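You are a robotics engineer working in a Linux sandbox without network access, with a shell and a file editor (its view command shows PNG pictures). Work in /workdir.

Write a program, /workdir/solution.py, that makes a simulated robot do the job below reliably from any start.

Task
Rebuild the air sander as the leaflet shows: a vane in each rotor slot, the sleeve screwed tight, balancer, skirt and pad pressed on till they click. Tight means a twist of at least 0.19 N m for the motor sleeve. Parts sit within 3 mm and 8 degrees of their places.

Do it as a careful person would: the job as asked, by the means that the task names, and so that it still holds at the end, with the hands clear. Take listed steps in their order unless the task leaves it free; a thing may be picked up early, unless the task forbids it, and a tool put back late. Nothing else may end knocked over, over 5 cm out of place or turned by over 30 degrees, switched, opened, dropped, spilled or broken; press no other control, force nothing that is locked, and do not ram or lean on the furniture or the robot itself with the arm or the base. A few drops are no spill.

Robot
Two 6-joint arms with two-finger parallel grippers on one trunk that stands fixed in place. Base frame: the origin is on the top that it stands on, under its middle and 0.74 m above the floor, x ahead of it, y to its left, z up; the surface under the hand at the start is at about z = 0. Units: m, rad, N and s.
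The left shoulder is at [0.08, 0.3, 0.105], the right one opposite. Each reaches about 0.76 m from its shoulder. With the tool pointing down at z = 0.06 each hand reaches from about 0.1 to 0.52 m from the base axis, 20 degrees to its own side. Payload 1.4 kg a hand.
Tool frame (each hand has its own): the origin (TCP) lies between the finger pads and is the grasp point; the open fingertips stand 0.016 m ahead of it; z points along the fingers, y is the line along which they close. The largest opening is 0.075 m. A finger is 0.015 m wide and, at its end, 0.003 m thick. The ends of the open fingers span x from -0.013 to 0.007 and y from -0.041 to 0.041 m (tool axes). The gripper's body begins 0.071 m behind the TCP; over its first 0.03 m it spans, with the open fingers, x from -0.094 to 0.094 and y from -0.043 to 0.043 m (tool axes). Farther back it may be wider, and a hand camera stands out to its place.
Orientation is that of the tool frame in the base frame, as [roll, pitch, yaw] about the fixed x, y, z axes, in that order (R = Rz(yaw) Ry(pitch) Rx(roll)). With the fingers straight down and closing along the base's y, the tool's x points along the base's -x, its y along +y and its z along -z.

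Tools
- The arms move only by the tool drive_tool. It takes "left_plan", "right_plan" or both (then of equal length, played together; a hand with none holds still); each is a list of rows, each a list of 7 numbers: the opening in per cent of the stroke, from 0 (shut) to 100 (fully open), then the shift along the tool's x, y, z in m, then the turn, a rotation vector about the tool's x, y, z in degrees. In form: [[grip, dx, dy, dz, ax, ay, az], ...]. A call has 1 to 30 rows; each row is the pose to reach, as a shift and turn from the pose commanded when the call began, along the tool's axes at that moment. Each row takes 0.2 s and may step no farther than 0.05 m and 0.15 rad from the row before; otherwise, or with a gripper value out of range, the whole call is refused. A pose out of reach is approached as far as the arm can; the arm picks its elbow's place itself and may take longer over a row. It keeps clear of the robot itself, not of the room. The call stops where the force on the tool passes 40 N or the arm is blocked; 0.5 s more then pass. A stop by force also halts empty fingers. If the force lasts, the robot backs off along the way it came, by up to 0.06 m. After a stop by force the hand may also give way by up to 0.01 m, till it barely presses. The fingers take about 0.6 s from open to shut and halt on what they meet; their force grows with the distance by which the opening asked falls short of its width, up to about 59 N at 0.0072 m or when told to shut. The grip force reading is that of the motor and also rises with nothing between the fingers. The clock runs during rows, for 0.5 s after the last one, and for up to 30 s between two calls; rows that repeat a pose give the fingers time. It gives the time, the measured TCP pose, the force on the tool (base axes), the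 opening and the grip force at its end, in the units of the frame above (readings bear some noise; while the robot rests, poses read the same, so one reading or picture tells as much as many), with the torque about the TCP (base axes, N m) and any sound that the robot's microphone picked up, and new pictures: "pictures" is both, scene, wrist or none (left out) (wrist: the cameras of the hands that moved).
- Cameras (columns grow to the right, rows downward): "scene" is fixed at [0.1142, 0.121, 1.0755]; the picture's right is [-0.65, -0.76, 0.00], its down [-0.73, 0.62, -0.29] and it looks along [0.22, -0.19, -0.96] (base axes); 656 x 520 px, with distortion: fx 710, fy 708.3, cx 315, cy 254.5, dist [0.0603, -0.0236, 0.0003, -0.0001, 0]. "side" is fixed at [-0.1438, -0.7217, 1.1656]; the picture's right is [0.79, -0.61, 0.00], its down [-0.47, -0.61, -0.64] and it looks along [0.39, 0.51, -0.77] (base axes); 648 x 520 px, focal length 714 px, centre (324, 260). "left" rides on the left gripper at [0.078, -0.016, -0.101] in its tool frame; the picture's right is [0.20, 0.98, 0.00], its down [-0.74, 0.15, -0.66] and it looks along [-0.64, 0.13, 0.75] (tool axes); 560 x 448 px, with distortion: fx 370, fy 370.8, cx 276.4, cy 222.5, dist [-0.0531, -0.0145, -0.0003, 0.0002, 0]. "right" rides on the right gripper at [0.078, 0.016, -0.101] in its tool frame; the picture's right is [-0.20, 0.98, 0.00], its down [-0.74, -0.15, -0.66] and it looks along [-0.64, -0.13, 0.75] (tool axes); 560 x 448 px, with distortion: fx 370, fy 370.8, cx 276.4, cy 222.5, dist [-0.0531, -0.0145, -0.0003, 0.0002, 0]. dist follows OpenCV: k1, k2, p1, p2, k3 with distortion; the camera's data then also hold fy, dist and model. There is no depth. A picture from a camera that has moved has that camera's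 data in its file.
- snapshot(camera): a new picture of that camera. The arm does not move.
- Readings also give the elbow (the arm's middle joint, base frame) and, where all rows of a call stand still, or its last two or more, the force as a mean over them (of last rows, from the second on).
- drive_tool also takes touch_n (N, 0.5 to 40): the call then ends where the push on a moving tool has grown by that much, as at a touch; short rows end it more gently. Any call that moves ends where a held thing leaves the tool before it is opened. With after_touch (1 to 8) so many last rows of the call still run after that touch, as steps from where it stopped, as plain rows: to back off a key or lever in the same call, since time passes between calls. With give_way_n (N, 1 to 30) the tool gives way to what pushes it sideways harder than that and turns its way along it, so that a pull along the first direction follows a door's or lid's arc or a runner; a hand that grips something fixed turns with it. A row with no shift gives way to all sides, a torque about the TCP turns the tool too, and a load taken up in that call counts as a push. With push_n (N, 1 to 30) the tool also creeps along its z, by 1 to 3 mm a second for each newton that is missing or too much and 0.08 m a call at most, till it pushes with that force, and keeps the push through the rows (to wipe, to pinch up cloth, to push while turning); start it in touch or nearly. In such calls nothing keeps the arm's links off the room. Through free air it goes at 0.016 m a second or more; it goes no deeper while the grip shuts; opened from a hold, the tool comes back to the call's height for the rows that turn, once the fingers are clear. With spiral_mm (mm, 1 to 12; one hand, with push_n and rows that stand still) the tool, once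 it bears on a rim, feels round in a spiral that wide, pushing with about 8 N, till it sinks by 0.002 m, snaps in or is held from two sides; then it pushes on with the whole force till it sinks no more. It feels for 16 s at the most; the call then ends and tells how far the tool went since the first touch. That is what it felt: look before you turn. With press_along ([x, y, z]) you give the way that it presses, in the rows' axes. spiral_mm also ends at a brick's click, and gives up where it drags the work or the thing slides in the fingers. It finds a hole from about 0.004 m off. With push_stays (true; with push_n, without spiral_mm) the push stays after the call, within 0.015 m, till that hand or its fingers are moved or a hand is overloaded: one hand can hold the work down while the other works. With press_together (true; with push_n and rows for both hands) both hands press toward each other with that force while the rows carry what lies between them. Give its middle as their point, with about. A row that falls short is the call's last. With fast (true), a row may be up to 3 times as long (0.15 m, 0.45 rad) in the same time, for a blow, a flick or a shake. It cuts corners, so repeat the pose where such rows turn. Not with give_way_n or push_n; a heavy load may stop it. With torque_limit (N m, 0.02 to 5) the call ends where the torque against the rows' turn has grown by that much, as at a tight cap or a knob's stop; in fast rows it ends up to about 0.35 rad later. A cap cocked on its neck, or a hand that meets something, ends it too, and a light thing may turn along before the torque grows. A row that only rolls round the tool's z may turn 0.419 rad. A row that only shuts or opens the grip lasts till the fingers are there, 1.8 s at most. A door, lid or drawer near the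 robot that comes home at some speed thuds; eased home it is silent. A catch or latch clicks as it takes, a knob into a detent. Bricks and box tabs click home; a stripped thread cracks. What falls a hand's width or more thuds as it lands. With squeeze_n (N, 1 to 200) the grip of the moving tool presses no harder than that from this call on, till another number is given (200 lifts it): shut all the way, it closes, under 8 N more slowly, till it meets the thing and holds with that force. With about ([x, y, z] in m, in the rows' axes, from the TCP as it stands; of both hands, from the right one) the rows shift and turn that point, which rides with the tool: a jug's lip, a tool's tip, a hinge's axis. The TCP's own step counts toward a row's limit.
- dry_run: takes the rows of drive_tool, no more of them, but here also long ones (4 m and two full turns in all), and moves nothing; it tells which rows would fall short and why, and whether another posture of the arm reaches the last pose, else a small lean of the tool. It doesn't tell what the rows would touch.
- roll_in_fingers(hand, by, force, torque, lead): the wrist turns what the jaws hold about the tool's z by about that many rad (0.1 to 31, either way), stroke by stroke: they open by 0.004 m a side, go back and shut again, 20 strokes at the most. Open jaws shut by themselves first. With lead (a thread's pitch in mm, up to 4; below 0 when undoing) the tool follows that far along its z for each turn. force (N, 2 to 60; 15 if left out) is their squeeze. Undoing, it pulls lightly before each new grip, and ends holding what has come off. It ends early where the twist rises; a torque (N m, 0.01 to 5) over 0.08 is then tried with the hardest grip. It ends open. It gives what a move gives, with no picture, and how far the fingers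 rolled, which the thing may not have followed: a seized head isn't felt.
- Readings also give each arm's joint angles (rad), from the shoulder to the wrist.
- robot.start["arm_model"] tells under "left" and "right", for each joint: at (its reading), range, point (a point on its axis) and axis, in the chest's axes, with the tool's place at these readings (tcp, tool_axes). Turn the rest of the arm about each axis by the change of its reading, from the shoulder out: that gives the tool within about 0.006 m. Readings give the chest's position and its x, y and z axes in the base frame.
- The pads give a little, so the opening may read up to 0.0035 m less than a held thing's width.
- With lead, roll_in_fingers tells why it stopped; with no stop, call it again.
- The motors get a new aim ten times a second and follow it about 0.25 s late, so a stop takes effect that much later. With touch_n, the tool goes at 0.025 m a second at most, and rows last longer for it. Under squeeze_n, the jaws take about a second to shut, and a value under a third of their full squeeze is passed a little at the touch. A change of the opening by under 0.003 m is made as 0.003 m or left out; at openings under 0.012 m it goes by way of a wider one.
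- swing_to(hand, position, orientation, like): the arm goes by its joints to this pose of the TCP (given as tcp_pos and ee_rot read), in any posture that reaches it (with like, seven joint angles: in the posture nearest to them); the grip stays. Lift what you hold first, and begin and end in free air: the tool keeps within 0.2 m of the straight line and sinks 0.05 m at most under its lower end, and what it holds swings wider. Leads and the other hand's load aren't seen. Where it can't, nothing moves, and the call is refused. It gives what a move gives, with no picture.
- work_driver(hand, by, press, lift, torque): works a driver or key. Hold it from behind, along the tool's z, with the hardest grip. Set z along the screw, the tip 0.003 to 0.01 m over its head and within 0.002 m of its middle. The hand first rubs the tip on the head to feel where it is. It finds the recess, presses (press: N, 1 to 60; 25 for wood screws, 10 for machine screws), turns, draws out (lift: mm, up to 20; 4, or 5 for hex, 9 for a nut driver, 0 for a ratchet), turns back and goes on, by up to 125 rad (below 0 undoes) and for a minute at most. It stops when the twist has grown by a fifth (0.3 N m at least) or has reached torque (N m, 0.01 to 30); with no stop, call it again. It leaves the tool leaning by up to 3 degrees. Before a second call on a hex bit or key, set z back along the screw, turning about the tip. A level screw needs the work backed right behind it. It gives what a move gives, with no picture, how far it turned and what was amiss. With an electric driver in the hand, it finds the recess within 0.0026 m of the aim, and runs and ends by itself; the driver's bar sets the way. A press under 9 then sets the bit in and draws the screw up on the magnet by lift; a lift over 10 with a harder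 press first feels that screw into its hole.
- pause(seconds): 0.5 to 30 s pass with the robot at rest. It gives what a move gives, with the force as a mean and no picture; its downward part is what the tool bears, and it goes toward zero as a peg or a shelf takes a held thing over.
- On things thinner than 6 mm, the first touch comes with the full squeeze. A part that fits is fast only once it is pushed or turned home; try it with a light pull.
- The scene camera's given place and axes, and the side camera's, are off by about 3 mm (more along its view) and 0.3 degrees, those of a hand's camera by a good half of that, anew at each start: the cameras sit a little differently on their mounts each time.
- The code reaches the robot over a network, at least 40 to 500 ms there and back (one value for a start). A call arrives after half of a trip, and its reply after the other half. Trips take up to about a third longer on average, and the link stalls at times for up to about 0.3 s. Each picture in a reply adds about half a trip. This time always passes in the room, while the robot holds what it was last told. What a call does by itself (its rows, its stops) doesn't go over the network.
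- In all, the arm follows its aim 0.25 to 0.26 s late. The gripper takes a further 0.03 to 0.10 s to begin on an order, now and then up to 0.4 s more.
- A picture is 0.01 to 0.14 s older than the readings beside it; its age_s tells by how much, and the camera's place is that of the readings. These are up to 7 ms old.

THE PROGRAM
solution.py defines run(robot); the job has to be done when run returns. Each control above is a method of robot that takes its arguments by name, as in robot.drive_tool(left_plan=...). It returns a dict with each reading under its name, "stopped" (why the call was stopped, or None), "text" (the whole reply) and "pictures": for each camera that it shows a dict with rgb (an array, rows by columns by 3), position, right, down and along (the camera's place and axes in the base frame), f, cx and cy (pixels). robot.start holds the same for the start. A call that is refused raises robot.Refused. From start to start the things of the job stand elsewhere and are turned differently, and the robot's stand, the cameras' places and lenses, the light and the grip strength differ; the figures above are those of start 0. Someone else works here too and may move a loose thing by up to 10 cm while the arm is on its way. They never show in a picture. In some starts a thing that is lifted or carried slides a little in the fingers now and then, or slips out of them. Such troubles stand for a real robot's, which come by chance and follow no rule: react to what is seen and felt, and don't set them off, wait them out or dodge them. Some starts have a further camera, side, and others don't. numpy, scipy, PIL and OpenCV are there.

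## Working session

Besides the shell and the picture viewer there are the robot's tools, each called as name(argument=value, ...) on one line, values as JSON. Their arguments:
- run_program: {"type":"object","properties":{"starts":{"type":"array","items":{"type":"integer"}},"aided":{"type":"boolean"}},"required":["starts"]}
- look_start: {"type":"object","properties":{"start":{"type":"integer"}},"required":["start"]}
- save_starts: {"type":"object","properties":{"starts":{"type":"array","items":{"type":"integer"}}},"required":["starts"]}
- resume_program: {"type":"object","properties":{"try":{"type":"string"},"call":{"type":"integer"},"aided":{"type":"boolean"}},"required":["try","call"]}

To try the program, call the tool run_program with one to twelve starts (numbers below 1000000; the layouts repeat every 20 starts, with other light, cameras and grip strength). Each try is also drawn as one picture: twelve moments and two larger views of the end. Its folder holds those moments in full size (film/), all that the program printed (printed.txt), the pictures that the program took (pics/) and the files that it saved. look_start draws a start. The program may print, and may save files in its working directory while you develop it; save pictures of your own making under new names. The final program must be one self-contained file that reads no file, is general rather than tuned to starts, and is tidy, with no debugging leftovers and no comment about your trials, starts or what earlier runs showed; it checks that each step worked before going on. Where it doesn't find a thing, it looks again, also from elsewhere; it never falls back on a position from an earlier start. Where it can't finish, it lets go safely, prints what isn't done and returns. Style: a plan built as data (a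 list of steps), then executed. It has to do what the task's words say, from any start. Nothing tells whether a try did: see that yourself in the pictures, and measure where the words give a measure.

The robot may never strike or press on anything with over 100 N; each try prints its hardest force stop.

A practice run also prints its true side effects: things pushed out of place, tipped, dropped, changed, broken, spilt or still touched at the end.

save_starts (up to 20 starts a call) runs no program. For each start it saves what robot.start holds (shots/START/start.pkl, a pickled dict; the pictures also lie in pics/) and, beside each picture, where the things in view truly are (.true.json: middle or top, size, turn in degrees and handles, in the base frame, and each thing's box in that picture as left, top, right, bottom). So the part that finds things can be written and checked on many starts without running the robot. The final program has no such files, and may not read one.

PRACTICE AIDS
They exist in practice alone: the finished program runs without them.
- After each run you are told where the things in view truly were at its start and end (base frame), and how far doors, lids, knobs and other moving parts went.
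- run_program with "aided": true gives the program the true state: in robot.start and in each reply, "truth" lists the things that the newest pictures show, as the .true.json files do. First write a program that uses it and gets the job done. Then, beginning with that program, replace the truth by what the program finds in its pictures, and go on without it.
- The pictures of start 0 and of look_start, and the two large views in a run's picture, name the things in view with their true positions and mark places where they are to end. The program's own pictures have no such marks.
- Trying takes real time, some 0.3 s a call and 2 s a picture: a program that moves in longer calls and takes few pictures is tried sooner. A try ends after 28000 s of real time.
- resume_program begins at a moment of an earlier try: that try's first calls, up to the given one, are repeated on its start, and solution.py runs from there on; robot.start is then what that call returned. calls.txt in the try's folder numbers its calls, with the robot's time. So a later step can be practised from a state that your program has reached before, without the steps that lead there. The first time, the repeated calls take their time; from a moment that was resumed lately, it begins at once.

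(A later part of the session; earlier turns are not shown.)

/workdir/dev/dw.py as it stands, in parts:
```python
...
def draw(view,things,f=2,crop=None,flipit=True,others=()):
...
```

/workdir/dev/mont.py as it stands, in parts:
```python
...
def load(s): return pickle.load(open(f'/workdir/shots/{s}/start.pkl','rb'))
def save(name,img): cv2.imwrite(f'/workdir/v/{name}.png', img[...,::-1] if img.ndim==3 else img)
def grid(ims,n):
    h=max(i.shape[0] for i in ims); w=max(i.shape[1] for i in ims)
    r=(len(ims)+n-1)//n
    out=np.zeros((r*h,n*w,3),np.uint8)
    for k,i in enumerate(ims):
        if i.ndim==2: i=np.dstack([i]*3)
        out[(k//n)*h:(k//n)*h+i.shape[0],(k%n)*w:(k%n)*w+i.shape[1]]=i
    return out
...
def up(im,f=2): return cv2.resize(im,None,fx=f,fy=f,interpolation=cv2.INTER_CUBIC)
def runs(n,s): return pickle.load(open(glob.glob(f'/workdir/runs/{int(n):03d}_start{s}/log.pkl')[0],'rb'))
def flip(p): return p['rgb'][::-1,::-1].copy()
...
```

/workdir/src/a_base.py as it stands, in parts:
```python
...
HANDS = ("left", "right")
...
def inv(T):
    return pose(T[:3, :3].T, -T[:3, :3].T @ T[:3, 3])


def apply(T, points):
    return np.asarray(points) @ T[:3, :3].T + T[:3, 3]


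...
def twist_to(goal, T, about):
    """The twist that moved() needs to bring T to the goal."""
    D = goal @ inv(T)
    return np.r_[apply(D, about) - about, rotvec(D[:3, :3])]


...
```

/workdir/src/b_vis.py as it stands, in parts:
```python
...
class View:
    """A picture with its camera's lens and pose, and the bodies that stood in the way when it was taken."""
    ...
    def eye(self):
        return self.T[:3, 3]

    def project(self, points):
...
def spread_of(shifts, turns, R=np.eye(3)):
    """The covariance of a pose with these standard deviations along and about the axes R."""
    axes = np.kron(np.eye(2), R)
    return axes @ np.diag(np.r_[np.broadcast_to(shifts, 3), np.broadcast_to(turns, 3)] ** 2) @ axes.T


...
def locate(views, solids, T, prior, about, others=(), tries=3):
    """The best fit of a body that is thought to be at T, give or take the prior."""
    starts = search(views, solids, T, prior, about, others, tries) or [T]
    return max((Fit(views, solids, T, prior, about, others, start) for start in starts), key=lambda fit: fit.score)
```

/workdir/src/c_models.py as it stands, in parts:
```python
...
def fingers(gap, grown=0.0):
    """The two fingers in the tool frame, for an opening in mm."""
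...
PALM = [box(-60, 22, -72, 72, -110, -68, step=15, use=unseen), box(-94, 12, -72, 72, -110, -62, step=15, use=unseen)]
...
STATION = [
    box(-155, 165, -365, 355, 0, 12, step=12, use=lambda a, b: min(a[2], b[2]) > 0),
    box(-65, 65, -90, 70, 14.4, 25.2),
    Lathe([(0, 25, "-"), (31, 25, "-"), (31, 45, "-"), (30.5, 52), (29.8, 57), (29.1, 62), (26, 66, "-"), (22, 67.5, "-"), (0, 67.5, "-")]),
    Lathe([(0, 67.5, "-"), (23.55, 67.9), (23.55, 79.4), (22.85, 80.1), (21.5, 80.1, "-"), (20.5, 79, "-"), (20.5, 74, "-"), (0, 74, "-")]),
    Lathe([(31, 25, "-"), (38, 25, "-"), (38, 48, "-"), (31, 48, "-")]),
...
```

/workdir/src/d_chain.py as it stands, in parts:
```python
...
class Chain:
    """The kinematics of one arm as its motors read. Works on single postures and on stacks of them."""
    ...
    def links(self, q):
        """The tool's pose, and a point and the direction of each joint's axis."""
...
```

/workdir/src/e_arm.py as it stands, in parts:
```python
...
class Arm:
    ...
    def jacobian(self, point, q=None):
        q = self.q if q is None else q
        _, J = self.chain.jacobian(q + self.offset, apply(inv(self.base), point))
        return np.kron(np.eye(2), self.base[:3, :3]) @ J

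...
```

```bash
cd /workdir/runs; head -78 008_start0/log.txt | cut -c1-200; tail -20 008_start3/log.txt | cut -c1-200
```

```text
[4 6s]   look left q=0.66 n=379 d= [ 0.32 -0.16  0.13 -0.43 -0.54  0.34]
[6 8s]   look left q=0.65 n=437 d= [ -2.9   -2.93   0.86 -24.     1.7   -2.79]
[8 12s]   look left q=0.61 n=306 d= [  0.29   1.48  -0.66   5.89 -11.54  -1.77]
[10 14s]   look left q=0.63 n=398 d= [-3.15 -0.44  0.21 -2.16  7.37 -2.91]
[13 20s]   look right q=0.73 n=425 d= [ 0.02  0.2   0.02  0.27  0.33 -0.1 ]
[15 23s]   look right q=0.73 n=436 d= [-0.02  0.1   0.21  0.63  0.08  0.63]
[17 27s]   look right q=0.72 n=498 d= [-1.33 -1.47 -0.22 -4.71 -5.09 -1.41]
[19 30s]   look right q=0.69 n=364 d= [-1.08  0.62 -0.16 -0.99  2.12  3.46]
[25 39s]   look left q=0.59 n=249 d= [-4.83  3.93 -1.63  3.12  0.46 -0.26]
[31 46s] left 0 2 corners [ 1.31 -0.37  4.26 14.11 -0.39  4.25] lag [ -5.23  20.38  14.37 -12.42  11.64 -14.19] [0.8, -1.2, 5.1]
[32 47s] left 0 4 corners [ 1.29 -0.2   4.08 14.09 -0.21  4.06] lag [ -4.32  22.2   24.65 -18.64  13.11 -13.3 ] [1.4, -2.3, 7.4]
[33 48s] left 0 6 corners [ 1.21 -0.18  4.06 14.01 -0.19  4.05] lag [ -5.07  24.28  29.65 -25.6   11.65 -14.03] [3.3, -5.0, 9.2]
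[34 49s] left 0 8 corners [ 1.2  -0.18  3.96 14.   -0.19  3.95] lag [ -5.09  25.9   34.82 -32.39  11.65 -14.04] [4.5, -5.4, 11.7]
[35 50s] left 0 10 corners [ 1.1  -0.2   3.86 13.9  -0.21  3.85] lag [ -4.64  29.06  37.54 -36.99  13.23 -13.57] [3.8, -5.2, 11.0]
[36 51s] left 0 12 corners [ 1.11 -0.2   3.71 13.91 -0.21  3.73] lag [ -4.87  32.91  39.48 -40.6   12.71 -13.69] [4.9, -4.7, 12.4]
[37 52s] left 0 14 corners [ 1.01 -0.2   3.71 13.81 -0.21  3.73] lag [ -5.05  35.04  44.28 -47.53  12.7  -13.87] [4.1, -4.6, 12.7]
[38 53s] left 0 16 corners [ 0.73 -0.32  3.25 13.53 -0.34  3.3 ] lag [ -5.28  41.9   40.37 -45.63  13.87 -13.9 ] [3.8, -5.6, 14.3]
[39 54s] left 0 18 corners [ 0.72 -0.33  3.17 13.52 -0.34  3.21] lag [ -5.03  43.02  46.24 -53.38  14.52 -13.69] [5.1, -4.4, 15.0]
[40 55s] left 0 20 corners [ 0.62 -0.34  3.04 13.42 -0.36  3.1 ] lag [ -4.84  47.18  47.55 -56.82  15.45 -13.43] [4.0, -3.5, 15.4]
[41 55s]   look left q=0.61 n=212 d= [-0.77  0.99 -2.61  4.33  2.62  1.86]
[41 55s] seen [ 1.03 -0.95  5.33 13.83 -0.98  5.43]
[41 55s] J [   0.42 -347.91 -214.1    33.62  -34.99    0.33]
[42 56s] 5 corner [ 0.56 -0.79  5.18] dq [ 1.09  0.16 -4.91  3.23  1.36  0.99] [1.8, -2.9, 7.0] [0.03, 0.19, 0.0]
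[43 58s] 10 corner [ 0.07 -0.45  4.49] dq [ 2.66  0.84 -3.26  3.49  4.56  2.62] [2.4, -2.7, 12.2] [0.05, 0.34, -0.1]
[44 59s] 15 corner [ 0.18 -0.45  3.99] dq [-0.19  2.38 -3.66  2.93  5.19  0.79] [0.0, -0.6, 15.9] [0.01, 0.43, 0.02]
[45 60s] 20 corner [ 0.49 -0.85  4.36] dq [ 1.28  0.43  2.3  -1.3   8.12  2.2 ] [0.5, -1.5, 21.9] [0.07, 0.59, -0.04]
[46 62s] 25 corner [ 0.5  -0.45  3.69] dq [ 1.37 -2.47  8.86 -7.28 10.03  2.14] [0.1, -1.4, 27.2] [0.02, 0.66, 0.05]
[47 62s]   look left q=0.60 n=219 d= [-1.16  0.54 -2.53  9.12  0.01 -0.56]
[47 62s] seen [ 1.06 -1.02  5.14]
[48 64s] 20 corner [ 1.17 -1.04  5.59] dq [ 1.05 -5.35 11.14 -9.46  9.82  2.68] [-3.8, 1.9, 19.8] [-0.06, 0.46, -0.02]
[49 65s] 10 corner [ 1.08 -0.97  5.99] dq [ 0.49 -5.52  5.44 -5.53  7.46  2.06] [-1.4, -0.3, 10.5] [-0.02, 0.28, -0.04]
[50 66s] 5 corner [ 1.14 -1.1   6.65] dq [-0.31 -7.72  6.14 -6.65  4.14 -0.81] [0.1, -1.3, 7.5] [0.09, 0.18, 0.01]
[55 73s]   look left q=0.67 n=328 d= [-1.75 -1.19  2.09 -3.32 -2.23  3.68]
[60 79s] left 30 2 corners [ 0.02  0.14  3.57 11.13  0.19  9.91] lag [  4.19  19.03  13.29 -12.1   14.97  13.  ] [-0.7, 0.2, 5.1]
[61 80s] left 30 4 corners [ 0.8  -0.05  6.26 11.86  0.08 12.72] lag [  4.67 -17.46  12.14 -13.04  12.82  13.14] [4.7, -4.7, 2.5]
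[62 81s] left 30 6 corners [ 0.19  0.19  5.   11.25  0.29 11.43] lag [  4.    29.78  14.78 -19.1   13.45  13.12] [-0.9, 1.5, 6.1]
[63 82s] left 30 8 corners [ 0.2   0.19  4.91 11.26  0.32 11.34] lag [  3.84  31.55  20.66 -27.7   12.61  10.91] [-1.2, 1.1, 8.8]
[64 83s] left 30 10 corners [-0.01  0.2   4.9  11.06  0.3  11.33] lag [  3.61  34.89  24.84 -34.44  13.29  12.72] [-0.8, 0.0, 10.6]
[65 84s] left 30 12 corners [ 0.1   0.29  4.71 11.17  0.42 11.14] lag [  3.86  36.78  30.16 -42.42  12.61  10.93] [-1.6, -0.6, 11.9]
[66 85s] left 30 14 corners [ 0.17  0.41  4.67 11.22  0.52 11.13] lag [  2.74  40.48  33.17 -47.76   9.68  11.48] [-0.7, -1.7, 13.6]
[67 86s] left 30 16 corners [ 0.27  0.54  4.58 11.32  0.64 11.05] lag [  2.7   42.02  39.44 -56.78   8.69  11.77] [-2.0, -0.7, 14.2]
[68 87s] left 30 18 corners [ 0.52  0.77  4.5  11.53  0.86 11.04] lag [  0.46  46.26  41.06 -60.77   2.05  10.81] [-2.0, -1.4, 15.4]
[69 88s] left 30 20 corners [ 0.93  1.13  4.48 11.93  1.25 11.03] lag [  1.83  50.08  44.41 -66.65   1.74  10.88] [-2.1, -0.6, 16.6]
[70 88s]   look left q=0.65 n=327 d= [-0.43  0.89  1.49 -5.23 -4.14  3.35]
[70 88s] seen [ 1.05  0.05  3.75 12.06  0.12 10.27]
[70 88s] J [  -3.52 -343.24 -292.13  -52.01   34.75    1.02]
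[71 89s] 5 corner [ 0.48 -0.55  3.88] dq [-0.12 -1.12  0.47 -1.01 -8.17 -1.55] [0.1, 1.2, 4.4] [-0.02, -0.08, 0.0]
[72 91s] 10 corner [-1.78 -0.21  2.98] dq [  1.37  -3.31   5.21   2.1  -14.45  -2.72] [0.0, 0.2, 7.3] [0.01, -0.11, -0.01]
[73 92s] 15 corner [-3.61 -0.85  0.75] dq [  3.54  -0.33   4.52   3.82 -20.68  -3.26] [1.1, 2.0, 10.9] [0.04, -0.17, -0.03]
[74 93s] 20 corner [-5.15 -1.05  0.14] dq [  3.77  -0.32   5.6    5.59 -27.85  -3.42] [1.2, 0.2, 14.5] [0.0, -0.17, -0.07]
[75 95s] 25 corner [-9.24 -0.18 -2.39] dq [  0.22   7.65  -1.15  22.58 -46.73  -4.54] [2.8, -0.6, 18.1] [0.05, -0.24, -0.04]
[76 95s]   look left q=0.22 n=315 d= [-2.11 -1.6  -0.71  3.67  3.11 -6.48]
[76 95s] seen [-9.4   0.22 -1.91]
[77 96s] 20 corner [-6.98 -1.32  0.18] dq [ -1.21   9.    -9.81  23.08 -40.11  -2.65] [1.0, -1.4, 14.8] [0.06, -0.18, 0.01]
[78 98s] 10 corner [-4.5  -1.33  2.16] dq [ -1.9    8.79 -15.73  24.78 -30.18  -1.84] [2.6, -3.3, 9.3] [0.08, 0.05, -0.07]
[79 99s] 5 corner [-2.25 -1.38  3.28] dq [ -2.05   7.95 -17.02  19.27 -20.12   0.54] [3.5, -3.9, 6.5] [0.05, 0.12, -0.12]
[86 111s]   look right q=0.64 n=135 d= [-2.84 -0.72 -1.61 -3.85  3.49  3.84]
[92 118s] right 0 2 corners [-0.94  0.1  11.89 11.86  0.11 11.93] lag [  3.32  19.85  23.46 -27.77  11.53  14.35] [1.0, 0.2, 6.7]
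[93 119s] right 0 4 corners [-1.04  0.19 11.79 11.76  0.21 11.82] lag [  3.    21.79  28.45 -34.7   11.51  14.04] [2.3, 0.1, 8.1]
[94 120s] right 0 6 corners [-1.04  0.29 11.69 11.76  0.3  11.72] lag [  2.84  23.48  33.8  -41.74  11.49  13.88] [3.3, 0.5, 7.7]
[95 121s] right 0 8 corners [-1.03  0.27 11.46 11.77  0.29 11.52] lag [  2.36  26.86  36.62 -46.36  10.25  13.47] [3.4, 2.3, 11.6]
[96 122s] right 0 10 corners [-0.81  0.4  11.2  11.99  0.42 11.29] lag [  3.13  32.36  36.44 -46.87  11.67  14.36] [4.1, 2.3, 12.0]
[97 123s] right 0 12 corners [-0.91  0.49 11.1  11.89  0.51 11.19] lag [  2.81  34.5   41.17 -53.75  11.65  14.05] [3.4, 1.2, 12.5]
[98 124s] right 0 14 corners [-0.72  0.29 10.9  12.08  0.31 11.  ] lag [  3.62  36.39  45.87 -60.33  11.7   14.86] [3.2, 1.7, 13.9]
[99 125s] right 0 16 corners [-0.72  0.29 10.8  12.08  0.31 10.9 ] lag [  3.69  38.56  50.58 -67.22  11.7   14.92] [3.3, 1.9, 14.2]
[100 126s] right 0 18 corners [-1.19  0.5  10.53 11.61  0.52 10.68] lag [  2.48  46.34  47.38 -66.8   11.58  13.88] [3.8, 2.0, 15.2]
[101 127s] right 0 20 corners [-1.    0.4  10.43 11.8   0.42 10.58] lag [  3.08  48.24  52.49 -73.81  11.62  14.48] [2.4, 1.9, 15.7]
[102 127s]   look right q=0.65 n=142 d= [-0.95  0.16 -3.13 -3.38  5.33  2.49]
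[102 127s] seen [-0.29  0.49 12.91 12.5   0.5  13.12]
[102 127s] J [  -5.04 -310.32 -208.28   36.27  -29.13    0.47]
[103 128s] 5 corner [-0.56  0.01 13.16] dq [-2.9  -1.17 -3.27  3.26  3.34 -1.02] [0.1, 0.1, 5.6] [-0.01, -0.04, -0.02]
[104 130s] 10 corner [-0.47 -0.61 12.58] dq [-3.64 -0.64 -1.65  2.32  4.88 -1.76] [0.4, 1.4, 12.3] [0.01, -0.09, -0.02]
[105 131s] 15 corner [ 1.75 -1.48 12.19] dq [ 0.43 -1.74  2.78 -4.93 18.05 -0.13] [-0.4, 1.7, 18.1] [-0.07, -0.2, -0.06]
[106 133s] 20 corner [ 2.02 -2.17 11.46] dq [ 5.27  0.79  1.46 -3.67 31.22 -0.38] [-3.7, -0.8, 20.2] [-0.06, -0.29, 0.01]
[107 134s] 25 corner [ 2.22 -2.91  9.96] dq [ 11.44  -4.19  11.69 -14.6   46.93   0.17] [-7.5, -2.1, 24.8] [-0.05, -0.5, -0.06]
[108 134s]   look right q=0.63 n=135 d= [ 1.63 -1.94 -2.94 -5.21  1.4  -3.75]
[108 134s] seen [ 0.29 -0.68 11.55]
[109 136s] 20 corner [-0.49 -0.99 11.63] dq [ 12.69  -5.25   9.3  -12.7   48.24   1.31] [-3.4, 0.9, 21.7] [-0.08, -0.32, -0.03]
[152 191s] no free way for the right arm
[154 196s]   look right q=0.42 n=2 d= [-1.36  0.08 -0.08  2.98  4.3   0.51]
[154 196s] balancer 0.4 [-2.54 -0.69 -3.83 -4.62  8.4   5.75]
[156 199s]   look right q=0.66 n=6 d= [-0.89  0.29 -0.82  1.1   3.68  0.41]
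[156 199s] balancer 0.39 [ -1.29  -0.18  -3.03 -13.48  -6.37 -13.95]
[158 204s]   look right q=0.00 n=0 d= [0. 0. 0. 0. 0. 0.]
[158 204s] balancer 0.38 [-3.81 -0.88 -3.55 14.31  8.59 45.81]
[160 207s]   look right q=0.83 n=16 d= [-0.47  1.89 -0.15  5.52  3.9  -1.26]
[160 207s] balancer 0.32 [ -1.37  -1.93  -3.38 -14.11   3.56  42.3 ]
[162 210s]   look right q=0.77 n=15 d= [-0.81  0.34  0.16  2.81  2.39 -0.46]
[162 210s] skirt 0.61 [-0.7   0.89 -0.83 -2.3  -8.05  0.02]
[164 213s]   look right q=0.81 n=16 d= [-0.48  0.12 -0.32  0.78  2.11 -0.7 ]
[164 213s] skirt 0.67 [-0.94  0.66 -0.22 -1.4  -0.1   0.  ]
[166 216s]   look right q=0.80 n=19 d= [-1.63  0.2  -0.51  2.08  5.53  1.39]
[166 216s] pad 0.78 [-2.39  1.35 -0.58 -0.24 -9.97  0.  ]
[168 219s]   look right q=0.74 n=67 d= [-0.43  0.42 -1.86 -1.9   1.36  0.65]
[168 219s] pad 0.71 [ -0.73   0.64   0.2   15.23 -14.06  -0.  ]
[168 219s] no free way for the right arm
[170 222s]   look right q=0.68 n=24 d= [-0.43  0.63 -0.81  0.58  1.57 -0.13]
[170 222s] pad 0.65 [ -0.47   1.01  -1.48   2.43 -20.8   -0.  ]
```

```bash
cd /workdir/runs; grep -v corners 008_start3/log.txt | sed -n '9,75p' | cut -c1-170; grep -h corners 008_start9/log.txt | awk 'NR%10==2||NR%10==0' | cut -c1-150
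```

```text
[25 38s]   look left q=0.55 n=225 d= [-1.64 -0.08 -1.31  6.5  -0.01 -3.24]
[38 51s]   look left q=0.58 n=191 d= [-0.94 -0.88 -1.21 -0.01  1.71  0.5 ]
[38 51s] seen [-0.48  0.25  5.25 12.32  0.28  5.23]
[38 51s] J [  -2.91 -318.85 -211.27   31.89  -37.64    0.47]
[39 52s] 5 corner [0.06 1.44 5.02] dq [-2.54 -0.39 -2.66  2.76  6.36 -1.54] [-1.2, 1.0, 6.4] [-0.02, 0.08, 0.05]
[40 54s] 10 corner [0.17 1.48 4.49] dq [-1.34  0.64 -2.39  1.63  9.17 -2.32] [-2.3, 1.7, 10.0] [-0.06, 0.07, 0.03]
[41 55s] 15 corner [0.38 1.8  3.96] dq [-1.08  0.81 -0.88  0.2  12.02 -1.04] [-1.4, 0.9, 14.2] [-0.05, 0.18, 0.05]
[42 56s] 20 corner [0.91 2.23 3.42] dq [ 1.33  1.67 -0.51 -0.72 16.26 -0.59] [-2.1, 1.8, 19.9] [-0.12, 0.34, 0.04]
[43 58s] 25 corner [1.29 2.65 2.8 ] dq [-0.7   2.31  0.76 -2.46 19.05 -1.59] [-2.4, 0.8, 24.9] [-0.13, 0.45, 0.02]
[44 58s]   look left q=0.56 n=203 d= [ 0.88  1.4  -2.83  9.51 -2.68  0.55]
[44 58s] seen [-0.35  0.25  4.8 ]
[45 59s] 20 corner [-0.45  0.14  5.3 ] dq [-0.32  1.85 -0.63 -0.6  19.06 -1.21] [-2.2, 0.5, 20.8] [-0.08, 0.38, 0.09]
[46 60s] 10 corner [-0.18  0.52  6.27] dq [-1.46 -1.24 -0.43  0.56 14.93 -1.45] [-0.7, -1.0, 11.6] [0.02, 0.23, 0.0]
[47 62s] 5 corner [-0.69  0.02  6.89] dq [-0.7  -1.61 -2.06  2.32 12.08 -2.71] [-1.7, 2.2, 4.0] [-0.08, 0.04, 0.01]
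[52 68s]   look left q=0.69 n=312 d= [-1.08 -0.15  0.61 -1.19 -0.96  1.44]
[68 84s]   look left q=0.64 n=313 d= [-0.85  0.73  1.2  -5.61 -4.13  1.97]
[68 84s] seen [ 0.21 -0.02  3.64 11.25  0.01 10.11]
[68 84s] J [  -5.15 -317.65 -282.54  -45.73   37.38    0.67]
[69 85s] 5 corner [ 0.38 -0.15  4.03] dq [-1.34 -0.14 -1.66  2.66 -6.74 -3.89] [-0.7, 0.3, 4.1] [-0.01, -0.12, 0.01]
[70 87s] 10 corner [-1.12  0.73  3.37] dq [-0.17  0.13 -0.77  7.31 -9.61 -5.99] [2.3, -1.2, 9.6] [0.08, -0.09, -0.01]
[71 88s] 15 corner [-2.11  1.27  2.72] dq [ -0.3    0.98  -0.3   10.28 -13.22  -6.54] [0.3, -0.2, 11.6] [0.0, -0.2, -0.03]
[72 89s] 20 corner [-3.25  1.32  1.95] dq [  1.51   1.73   1.31  10.54 -15.36  -7.14] [2.2, -1.3, 15.7] [0.01, -0.26, 0.01]
[73 91s] 25 corner [-7.11  2.27 -2.26] dq [ -3.45   6.44   5.65  13.61 -31.15  -8.14] [2.8, -0.9, 20.0] [-0.06, -0.29, 0.01]
[74 91s]   look left q=0.20 n=279 d= [-0.49 -0.99 -0.71  0.99  3.37 -3.76]
[74 91s] seen [-7.48  2.56 -2.  ]
[75 92s] 20 corner [-5.64 -0.43  2.77] dq [ -3.51   1.88  -1.88  14.08 -30.39  -7.45] [2.7, -0.6, 16.5] [-0.06, -0.21, -0.03]
[76 94s] 10 corner [-4.64 -1.16  3.75] dq [ -4.03   2.07  -5.41  14.5  -23.52  -1.7 ] [1.3, -0.3, 8.0] [-0.11, -0.07, -0.04]
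[77 95s] 5 corner [-2.79 -1.76  4.73] dq [ -5.79   0.85  -6.29   8.33 -19.72  -2.91] [2.9, -0.4, 5.3] [-0.01, 0.06, -0.04]
[84 107s]   look right q=0.62 n=115 d= [-0.32 -0.83 -0.74 -5.55 -1.61  0.88]
[100 122s]   look right q=0.67 n=96 d= [ 0.27 -0.45 -0.24 -0.31  0.15 -1.06]
[100 122s] seen [-9.87 -0.78  6.36  2.92 -0.78  5.94]
[100 122s] J [  -1.78 -272.73 -195.54   44.96  -39.17    0.5 ]
[101 124s] 5 corner [-9.38 -0.9   6.57] dq [-3.59 -0.74 -0.54 -0.33  2.7  -2.59] [-0.6, -0.1, 4.4] [0.08, -0.03, -0.02]
[102 125s] 10 corner [-9.18 -0.79  6.16] dq [-2.37  0.08 -0.43 -1.65  5.48 -1.4 ] [-2.1, -1.2, 9.5] [0.04, 0.05, 0.01]
[103 126s] 15 corner [-8.46 -1.38  5.84] dq [-0.18  1.06 -1.17 -1.73 10.5  -2.28] [-1.3, -0.1, 16.6] [0.15, 0.02, -0.02]
[104 128s] 20 corner [-7.7  -1.83  5.11] dq [ 1.02  1.84 -0.42 -4.15 17.49 -1.14] [-1.8, 0.2, 22.2] [0.06, 0.14, 0.0]
[105 129s] 25 corner [-6.99 -2.33  4.55] dq [ 7.    1.79 -0.21 -5.83 30.11 -0.21] [-1.5, 1.5, 26.6] [0.07, 0.1, -0.04]
[106 129s]   look right q=0.70 n=91 d= [ 3.21 -1.87 -1.53 -3.35 -2.94 -5.66]
[106 129s] seen [-9.88 -0.84  5.9 ]
[107 131s] 20 corner [-10.25  -0.74   5.82] dq [ 8.86 -0.27  0.43 -5.98 31.35 -0.32] [-2.9, -0.5, 22.1] [0.06, 0.09, 0.02]
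[108 132s] 10 corner [-9.63 -0.48  6.41] dq [ 7.79 -2.65  0.46 -3.72 26.37 -1.37] [-4.0, -0.9, 11.0] [0.0, -0.12, 0.01]
[109 133s] 5 corner [-10.15  -0.26   6.82] dq [ 7.83 -3.61  0.48 -2.46 23.56 -1.32] [-4.2, -1.8, 4.5] [-0.05, -0.15, 0.02]
[114 140s]   look right q=0.73 n=172 d= [-0.16  1.18  0.02 -2.    2.59  0.72]
[126 151s]   look right q=0.73 n=177 d= [ 0.68  0.07 -1.1  -1.03  2.53 -1.77]
[126 151s] seen [-0.08  0.56  4.09 10.9   0.51 10.68]
[126 151s] J [  -0.38 -278.38 -289.71  -54.87   32.46    0.76]
[127 153s] 5 corner [-0.01  0.64  4.89] dq [ 0.1  -1.94 -1.15  4.57 -4.26 -2.8 ] [0.4, -1.4, 4.6] [0.08, -0.07, 0.01]
[128 154s] 10 corner [-1.48 -0.82  4.27] dq [-0.46 -2.11 -0.6  12.31 -6.8  -1.95] [1.5, 2.6, 9.4] [-0.1, -0.09, -0.02]
[129 156s] 15 corner [-2.44 -1.46  3.36] dq [ -1.13  -1.66   1.53  13.23 -10.63  -4.73] [-0.1, -0.5, 12.3] [0.02, -0.27, 0.01]
[130 157s] 20 corner [-2.99 -2.05  2.67] dq [-0.63  0.69  0.29 17.65 -9.9  -2.24] [2.2, 1.8, 16.1] [0.02, -0.34, 0.0]
[131 158s] 25 corner [-5.83 -4.03 -1.93] dq [  0.97  10.29   6.56  19.27 -13.74  -3.34] [3.5, 1.1, 17.9] [0.04, -0.43, -0.02]
[132 158s]   look right q=0.25 n=117 d= [-0.49 -0.21  1.    1.6  -1.3   0.3 ]
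[132 158s] seen [-5.6  -3.95 -2.39]
[133 160s] 20 corner [-4.08 -1.53  1.64] dq [  1.3    2.35  -1.03  19.5  -10.73   0.26] [1.6, -0.3, 15.9] [0.03, -0.34, -0.01]
[134 162s] 10 corner [-3.02 -0.99  2.95] dq [ 0.57  0.65 -3.73 16.05 -7.96  0.22] [0.7, -1.0, 8.1] [0.03, -0.21, -0.03]
[135 163s] 5 corner [-1.46 -0.12  3.85] dq [-1.05 -0.98 -4.05 10.15 -6.54  0.22] [1.4, 0.4, 4.1] [0.06, -0.09, 0.01]
[140 171s]   look left q=0.64 n=104 d= [-0.8   0.58 -2.12  4.11  2.67 -0.75]
[140 171s] rear plate 0.56 [ 0.39  0.33 -1.69  8.42 35.05  0.11]
[142 174s]   look left q=0.65 n=109 d= [ 0.4   0.42  0.52  1.43 -2.71 -0.6 ]
[142 174s] rear plate 0.61 [  0.22   0.7   -0.95 -14.68  19.59   0.01]
[144 179s]   look left q=0.62 n=179 d= [-0.7   0.68 -1.02  2.87  1.41 -0.28]
[144 179s] rear plate 0.5 [ 0.12 -1.22 -1.85  2.77  2.06 -0.01]
[146 180s]   look left q=0.60 n=278 d= [-0.93 -0.03 -0.56  3.41 -0.86 -2.12]
[146 180s] rear plate 0.56 [ 1.   -1.17 -1.85  8.27 -5.67  0.01]
[148 185s]   look left q=0.59 n=323 d= [ 0.79 -1.27 -1.36 -3.7  -0.24  5.54]
[148 185s] rotor 0.17 [-0.2  -0.06  0.38 12.07 -2.81 -0.43]
[148 185s] no free way for the left arm
[29 49s] left 0 4 corners [-0.38 -0.33  4.95 12.42 -0.28  4.89] lag [  7.63  21.81  10.87 -14.13 -15.05  10.36] [1.1, 1.0, 4.8]
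[37 58s] left 0 20 corners [-0.8  -1.04  3.51 12.   -1.    3.48] lag [  5.58  44.66  44.26 -65.42 -14.6    8.36] [4.8, -0.9, 16.7]
[57 86s] left 30 4 corners [-1.16 -1.33  3.76 10.01 -1.29 10.01] lag [  5.6   12.33  18.96 -23.01  14.6   10.23] [1.2, 1.6, 5.2]
[65 95s] left 30 20 corners [-1.06 -1.33  2.52 10.07 -1.32  8.85] lag [  2.73  41.01  53.99 -81.6    8.51  11.58] [-3.1, 1.5, 17.8]
[89 131s] right 0 4 corners [-6.91 -1.07  8.3   5.89 -1.04  8.11] lag [  1.19 -16.56  18.94 -27.77  -5.08  11.94] [8.7, 7.2, 3.7]
[97 140s] right 0 20 corners [-9.54 -0.84  5.    3.26 -0.83  4.67] lag [  1.62  33.15  47.71 -72.46   6.87  10.97] [5.0, 3.6, 12.4]
[119 170s] right 30 4 corners [ 0.14  0.77  4.14 11.34  0.72 10.32] lag [  2.91  18.59  15.27 -18.9   15.25  13.37] [0.1, -0.9, 3.1]
[127 180s] right 30 20 corners [ 0.82  0.87  3.58 11.94  0.78  9.91] lag [ -1.    38.88  44.9  -61.56   4.76  11.33] [0.1, 3.3, 13.0]
```

View /workdir/runs/008_start3/film.png

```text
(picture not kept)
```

```bash
cd /workdir/dev; cat >> dw.py <<'E'
import json
def picfiles(n,s):
    return sorted(glob.glob(f'/workdir/runs/{n:03d}_start{s}/pics/*.png'),key=lambda f:int(os.path.basename(f).split('_')[0]))
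def readpic(f):
    d=json.load(open(f[:-4]+'.json')); d['rgb']=cv2.imread(f)[...,::-1].copy(); return d
def looks(n,s):
    L=runs(n,s); F=[f for f in picfiles(n,s) if not os.path.basename(f).startswith('000') and f.endswith(('left.png','right.png'))]
    assert len(F)>=len(L),(len(F),len(L))
    for l,f in zip(L,F): l['file']=f; assert l['hand'] in f
    return L
def view(l):
    v=View(readpic(l['file'])); v.T=l['T'].copy(); v.screens=[(fingers(round(max(l['gap'],0)*2000)/2,.7)+PALM,l['tool'])]; return v
E
cat > t.py <<'E'
from dw import *
L=looks(8,0); ims=[]
for l in L:
    if l['n'] in (70,76,41):
        v=view(l); F=locate([v],STATION,np.eye(4),spread_of(.008,.03),v.eye.copy()); F=locate([v],STATION,F.T,spread_of(.003,.01),v.eye.copy())
        T=inv(F.T)@l['tool']; print(l['n'],F.quality,twist_to(T,l['tool'],l['tool'][:3,3])*1e3, (apply(T,[.0084,0,.0112])-[-.045,.045,.0252])*1e3,l['gap'])
        ims.append(draw(v,[(STATION,F.T)],1))
save('a',grid(ims,3))
# wrench reading against joint lag
X=[];Y=[];Js=[]
for s in (0,3,9,32):
  for o in runs(6,s):
    h='left'; C=Chain(load(0),h) if not X else C; J=C.jacobian(o['q'][h])[1]
    X.append(o['plans'][h][-1]-o['q'][h]); w=np.r_[o['r'][h+'_ft_force'],o['r'][h+'_torque']]; Y.append(J.T@w)
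for s in (3,9):
  for o in runs(7,s):
    J=C.jacobian(o['q'][h])[1]; X.append(o['plans'][h][-1]-o['q'][h]); w=np.r_[o['r'][h+'_ft_force'],o['r'][h+'_torque']]; Y.append(J.T@w)
X=np.c_[X,np.ones(len(X))*.01]; print(np.linalg.lstsq(X,np.array(Y),rcond=None)[0].T.round(1))
E
python3 t.py
```

```text
41 0.6071849889825078 [-0.015  0.043  0.153 -0.391  1.68  -0.701] [ 0.991 -0.906  5.5  ] 0.0
70 0.6507868856733064 [-1.129  0.331 -0.052 -1.05  -2.411 -4.429] [-0.049  0.374  3.697] 0.0
76 0.6460733375091942 [  8.793   0.145   5.808  -1.311 -32.745  16.194] [-0.151  0.317  3.836] 0.0
[[-35.1   0.5  -7.7  -3.7   1.5   3.2  -1.1]
 [  5.3 -18.1 -37.1  -6.9  -2.5   4.9   0.3]
 [  9.7   8.1 -59.9  -8.6  -5.    4.8  -3.8]
 [  4.8  22.3 -31.   -7.   -1.7   1.9  -3.6]
 [ 18.2   0.1   3.4   1.6  -4.9   1.4   0.4]
 [ -3.   -0.5  -2.5  -1.3   1.   -5.2  -0.5]]
```

View /workdir/v/a.png

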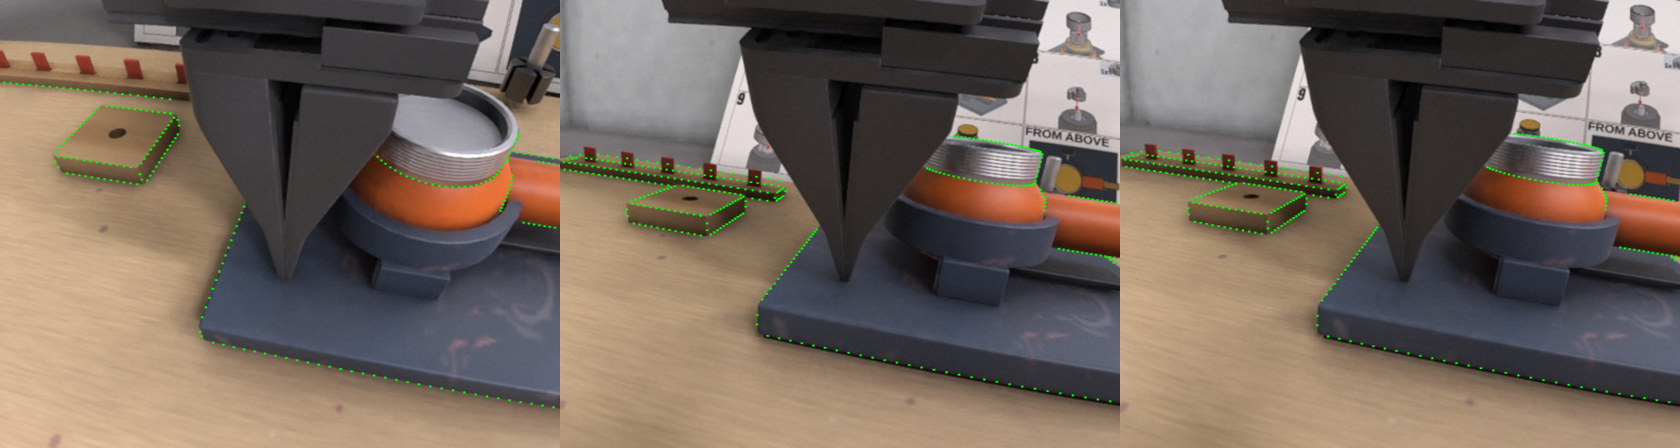

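```bash
cd /workdir/dev; cat > t.py <<'E'
from dw import *
L=looks(8,3); l=[l for l in L if l['hand']=='left'][-1]; C=Chain(load(3),'left'); T,P,A=C.links(l['q']); D=l['tool']@inv(T)
print(l['q'],apply(D,P)*1e3,l['tool'],sep='\n')
ims=[]
for s in (0,2,5,7):
    d=load(s)
    for cam in d['pictures']:
        if cam not in('side',): continue
        v=View(d['pictures'][cam]); im=up(v.rgb,3)
        for h in HANDS:
            C=Chain(d,h); T,P,A=C.links(C.at)
            for p in list(P)+[T[:3,3]]:
                u=(v.project(p)+.5)*3; cv2.circle(im,tuple(u.astype(int)),3,(255,0,0),-1); cv2.circle(im,tuple(u.astype(int)),int(3*.03*v.f[0]/np.linalg.norm(p-v.eye)),(0,255,0),1)
        u=(v.project(np.array([.32,-.3,.22]))*3).astype(int); ims.append(im[max(0,u[1]-400):u[1]+300,max(0,u[0]-400):u[0]+300])
save('a',grid(ims[:2],2))
E
python3 t.py
```

```text
[1.056 0.726 1.133 1.414 1.956 0.712]
[[-244.393  327.507   77.364]
 [-232.647  309.448  117.474]
 [-138.119  153.314  308.273]
 [ -18.552  -67.792  287.043]
 [  -8.87   -92.818  207.534]
 [ -19.436  -48.058  181.343]]
[[-0.912  0.345  0.221 -0.031]
 [ 0.4    0.867  0.296  0.008]
 [-0.09   0.359 -0.929  0.056]
 [ 0.     0.     0.     1.   ]]
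```

View /workdir/v/a.png

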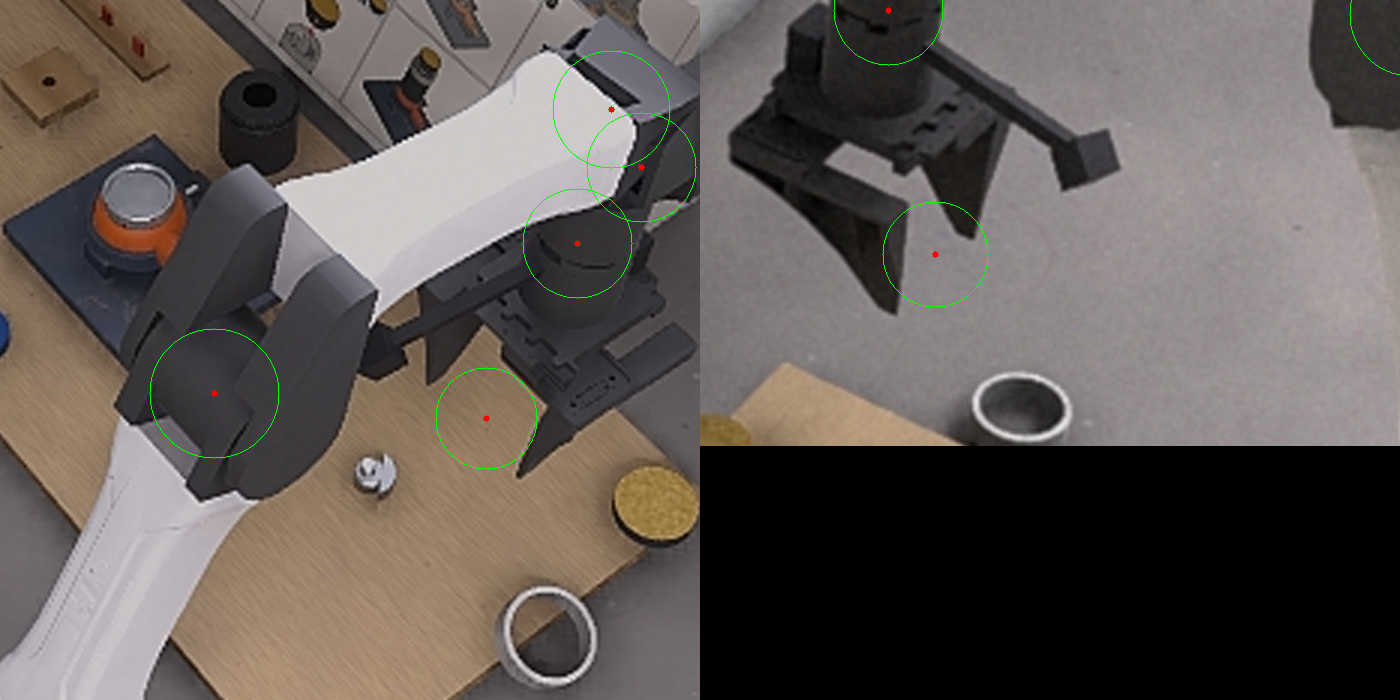

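```bash
cd /workdir/dev; sed -n '145,150p' ../runs/008_start3/calls.txt | cut -c1-300; cat > t.py <<'E'
from dw import *
L=looks(8,3)
for l in [l for l in L if l['hand']=='left'][-3:]:
    print(l['n'],l.get('tag'),l['q'],l['tool'][:3,3],[(k,T[:3,3]) for k,T,s in l['parts'] if k=='rotor'])
l=L[[x['n'] for x in L].index(148)]; save('a',flip(readpic(l['file'])))
E
python3 t.py; grep -n "148 \|147 " ../runs/008_start3/log.txt
```

```text
145 180.4 s drive_tool
146 180.4 s snapshot
147 185.0 s drive_tool
148 185.0 s snapshot
149 188.3 s drive_tool
150 188.3 s snapshot
144 rear plate [ 0.484 -0.32   2.341  0.925  1.332 -0.934] [-0.073  0.214  0.058] [('rotor', array([0.105, 0.018, 0.012]))]
146 rear plate [ 0.523 -0.594  2.493  0.793  1.462 -0.485] [-0.083  0.221  0.065] [('rotor', array([0.105, 0.018, 0.012]))]
148 rotor [1.056 0.726 1.133 1.414 1.956 0.712] [-0.031  0.008  0.056] [('rotor', array([0.105, 0.018, 0.012]))]
113:[148 185s]   look left q=0.59 n=323 d= [ 0.79 -1.27 -1.36 -3.7  -0.24  5.54]
114:[148 185s] rotor 0.17 [-0.2  -0.06  0.38 12.07 -2.81 -0.43]
115:[148 185s] no free way for the left arm
116:[148 185s] no free way for the left arm
117:[148 185s] no free way for the left arm
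118:[148 185s] no free way for the left arm
119:[148 185s] no free way for the left arm
120:[148 185s] no free way for the left arm
121:[148 185s] no free way for the left arm
122:[148 185s] no free way for the left arm
123:[148 185s] no free way for the left arm
124:[148 185s] no free way for the left arm
125:[148 185s] no free way for the right arm
126:[148 185s] no free way for the right arm
127:[148 185s] no free way for the right arm
128:[148 185s] no free way for the right arm
```

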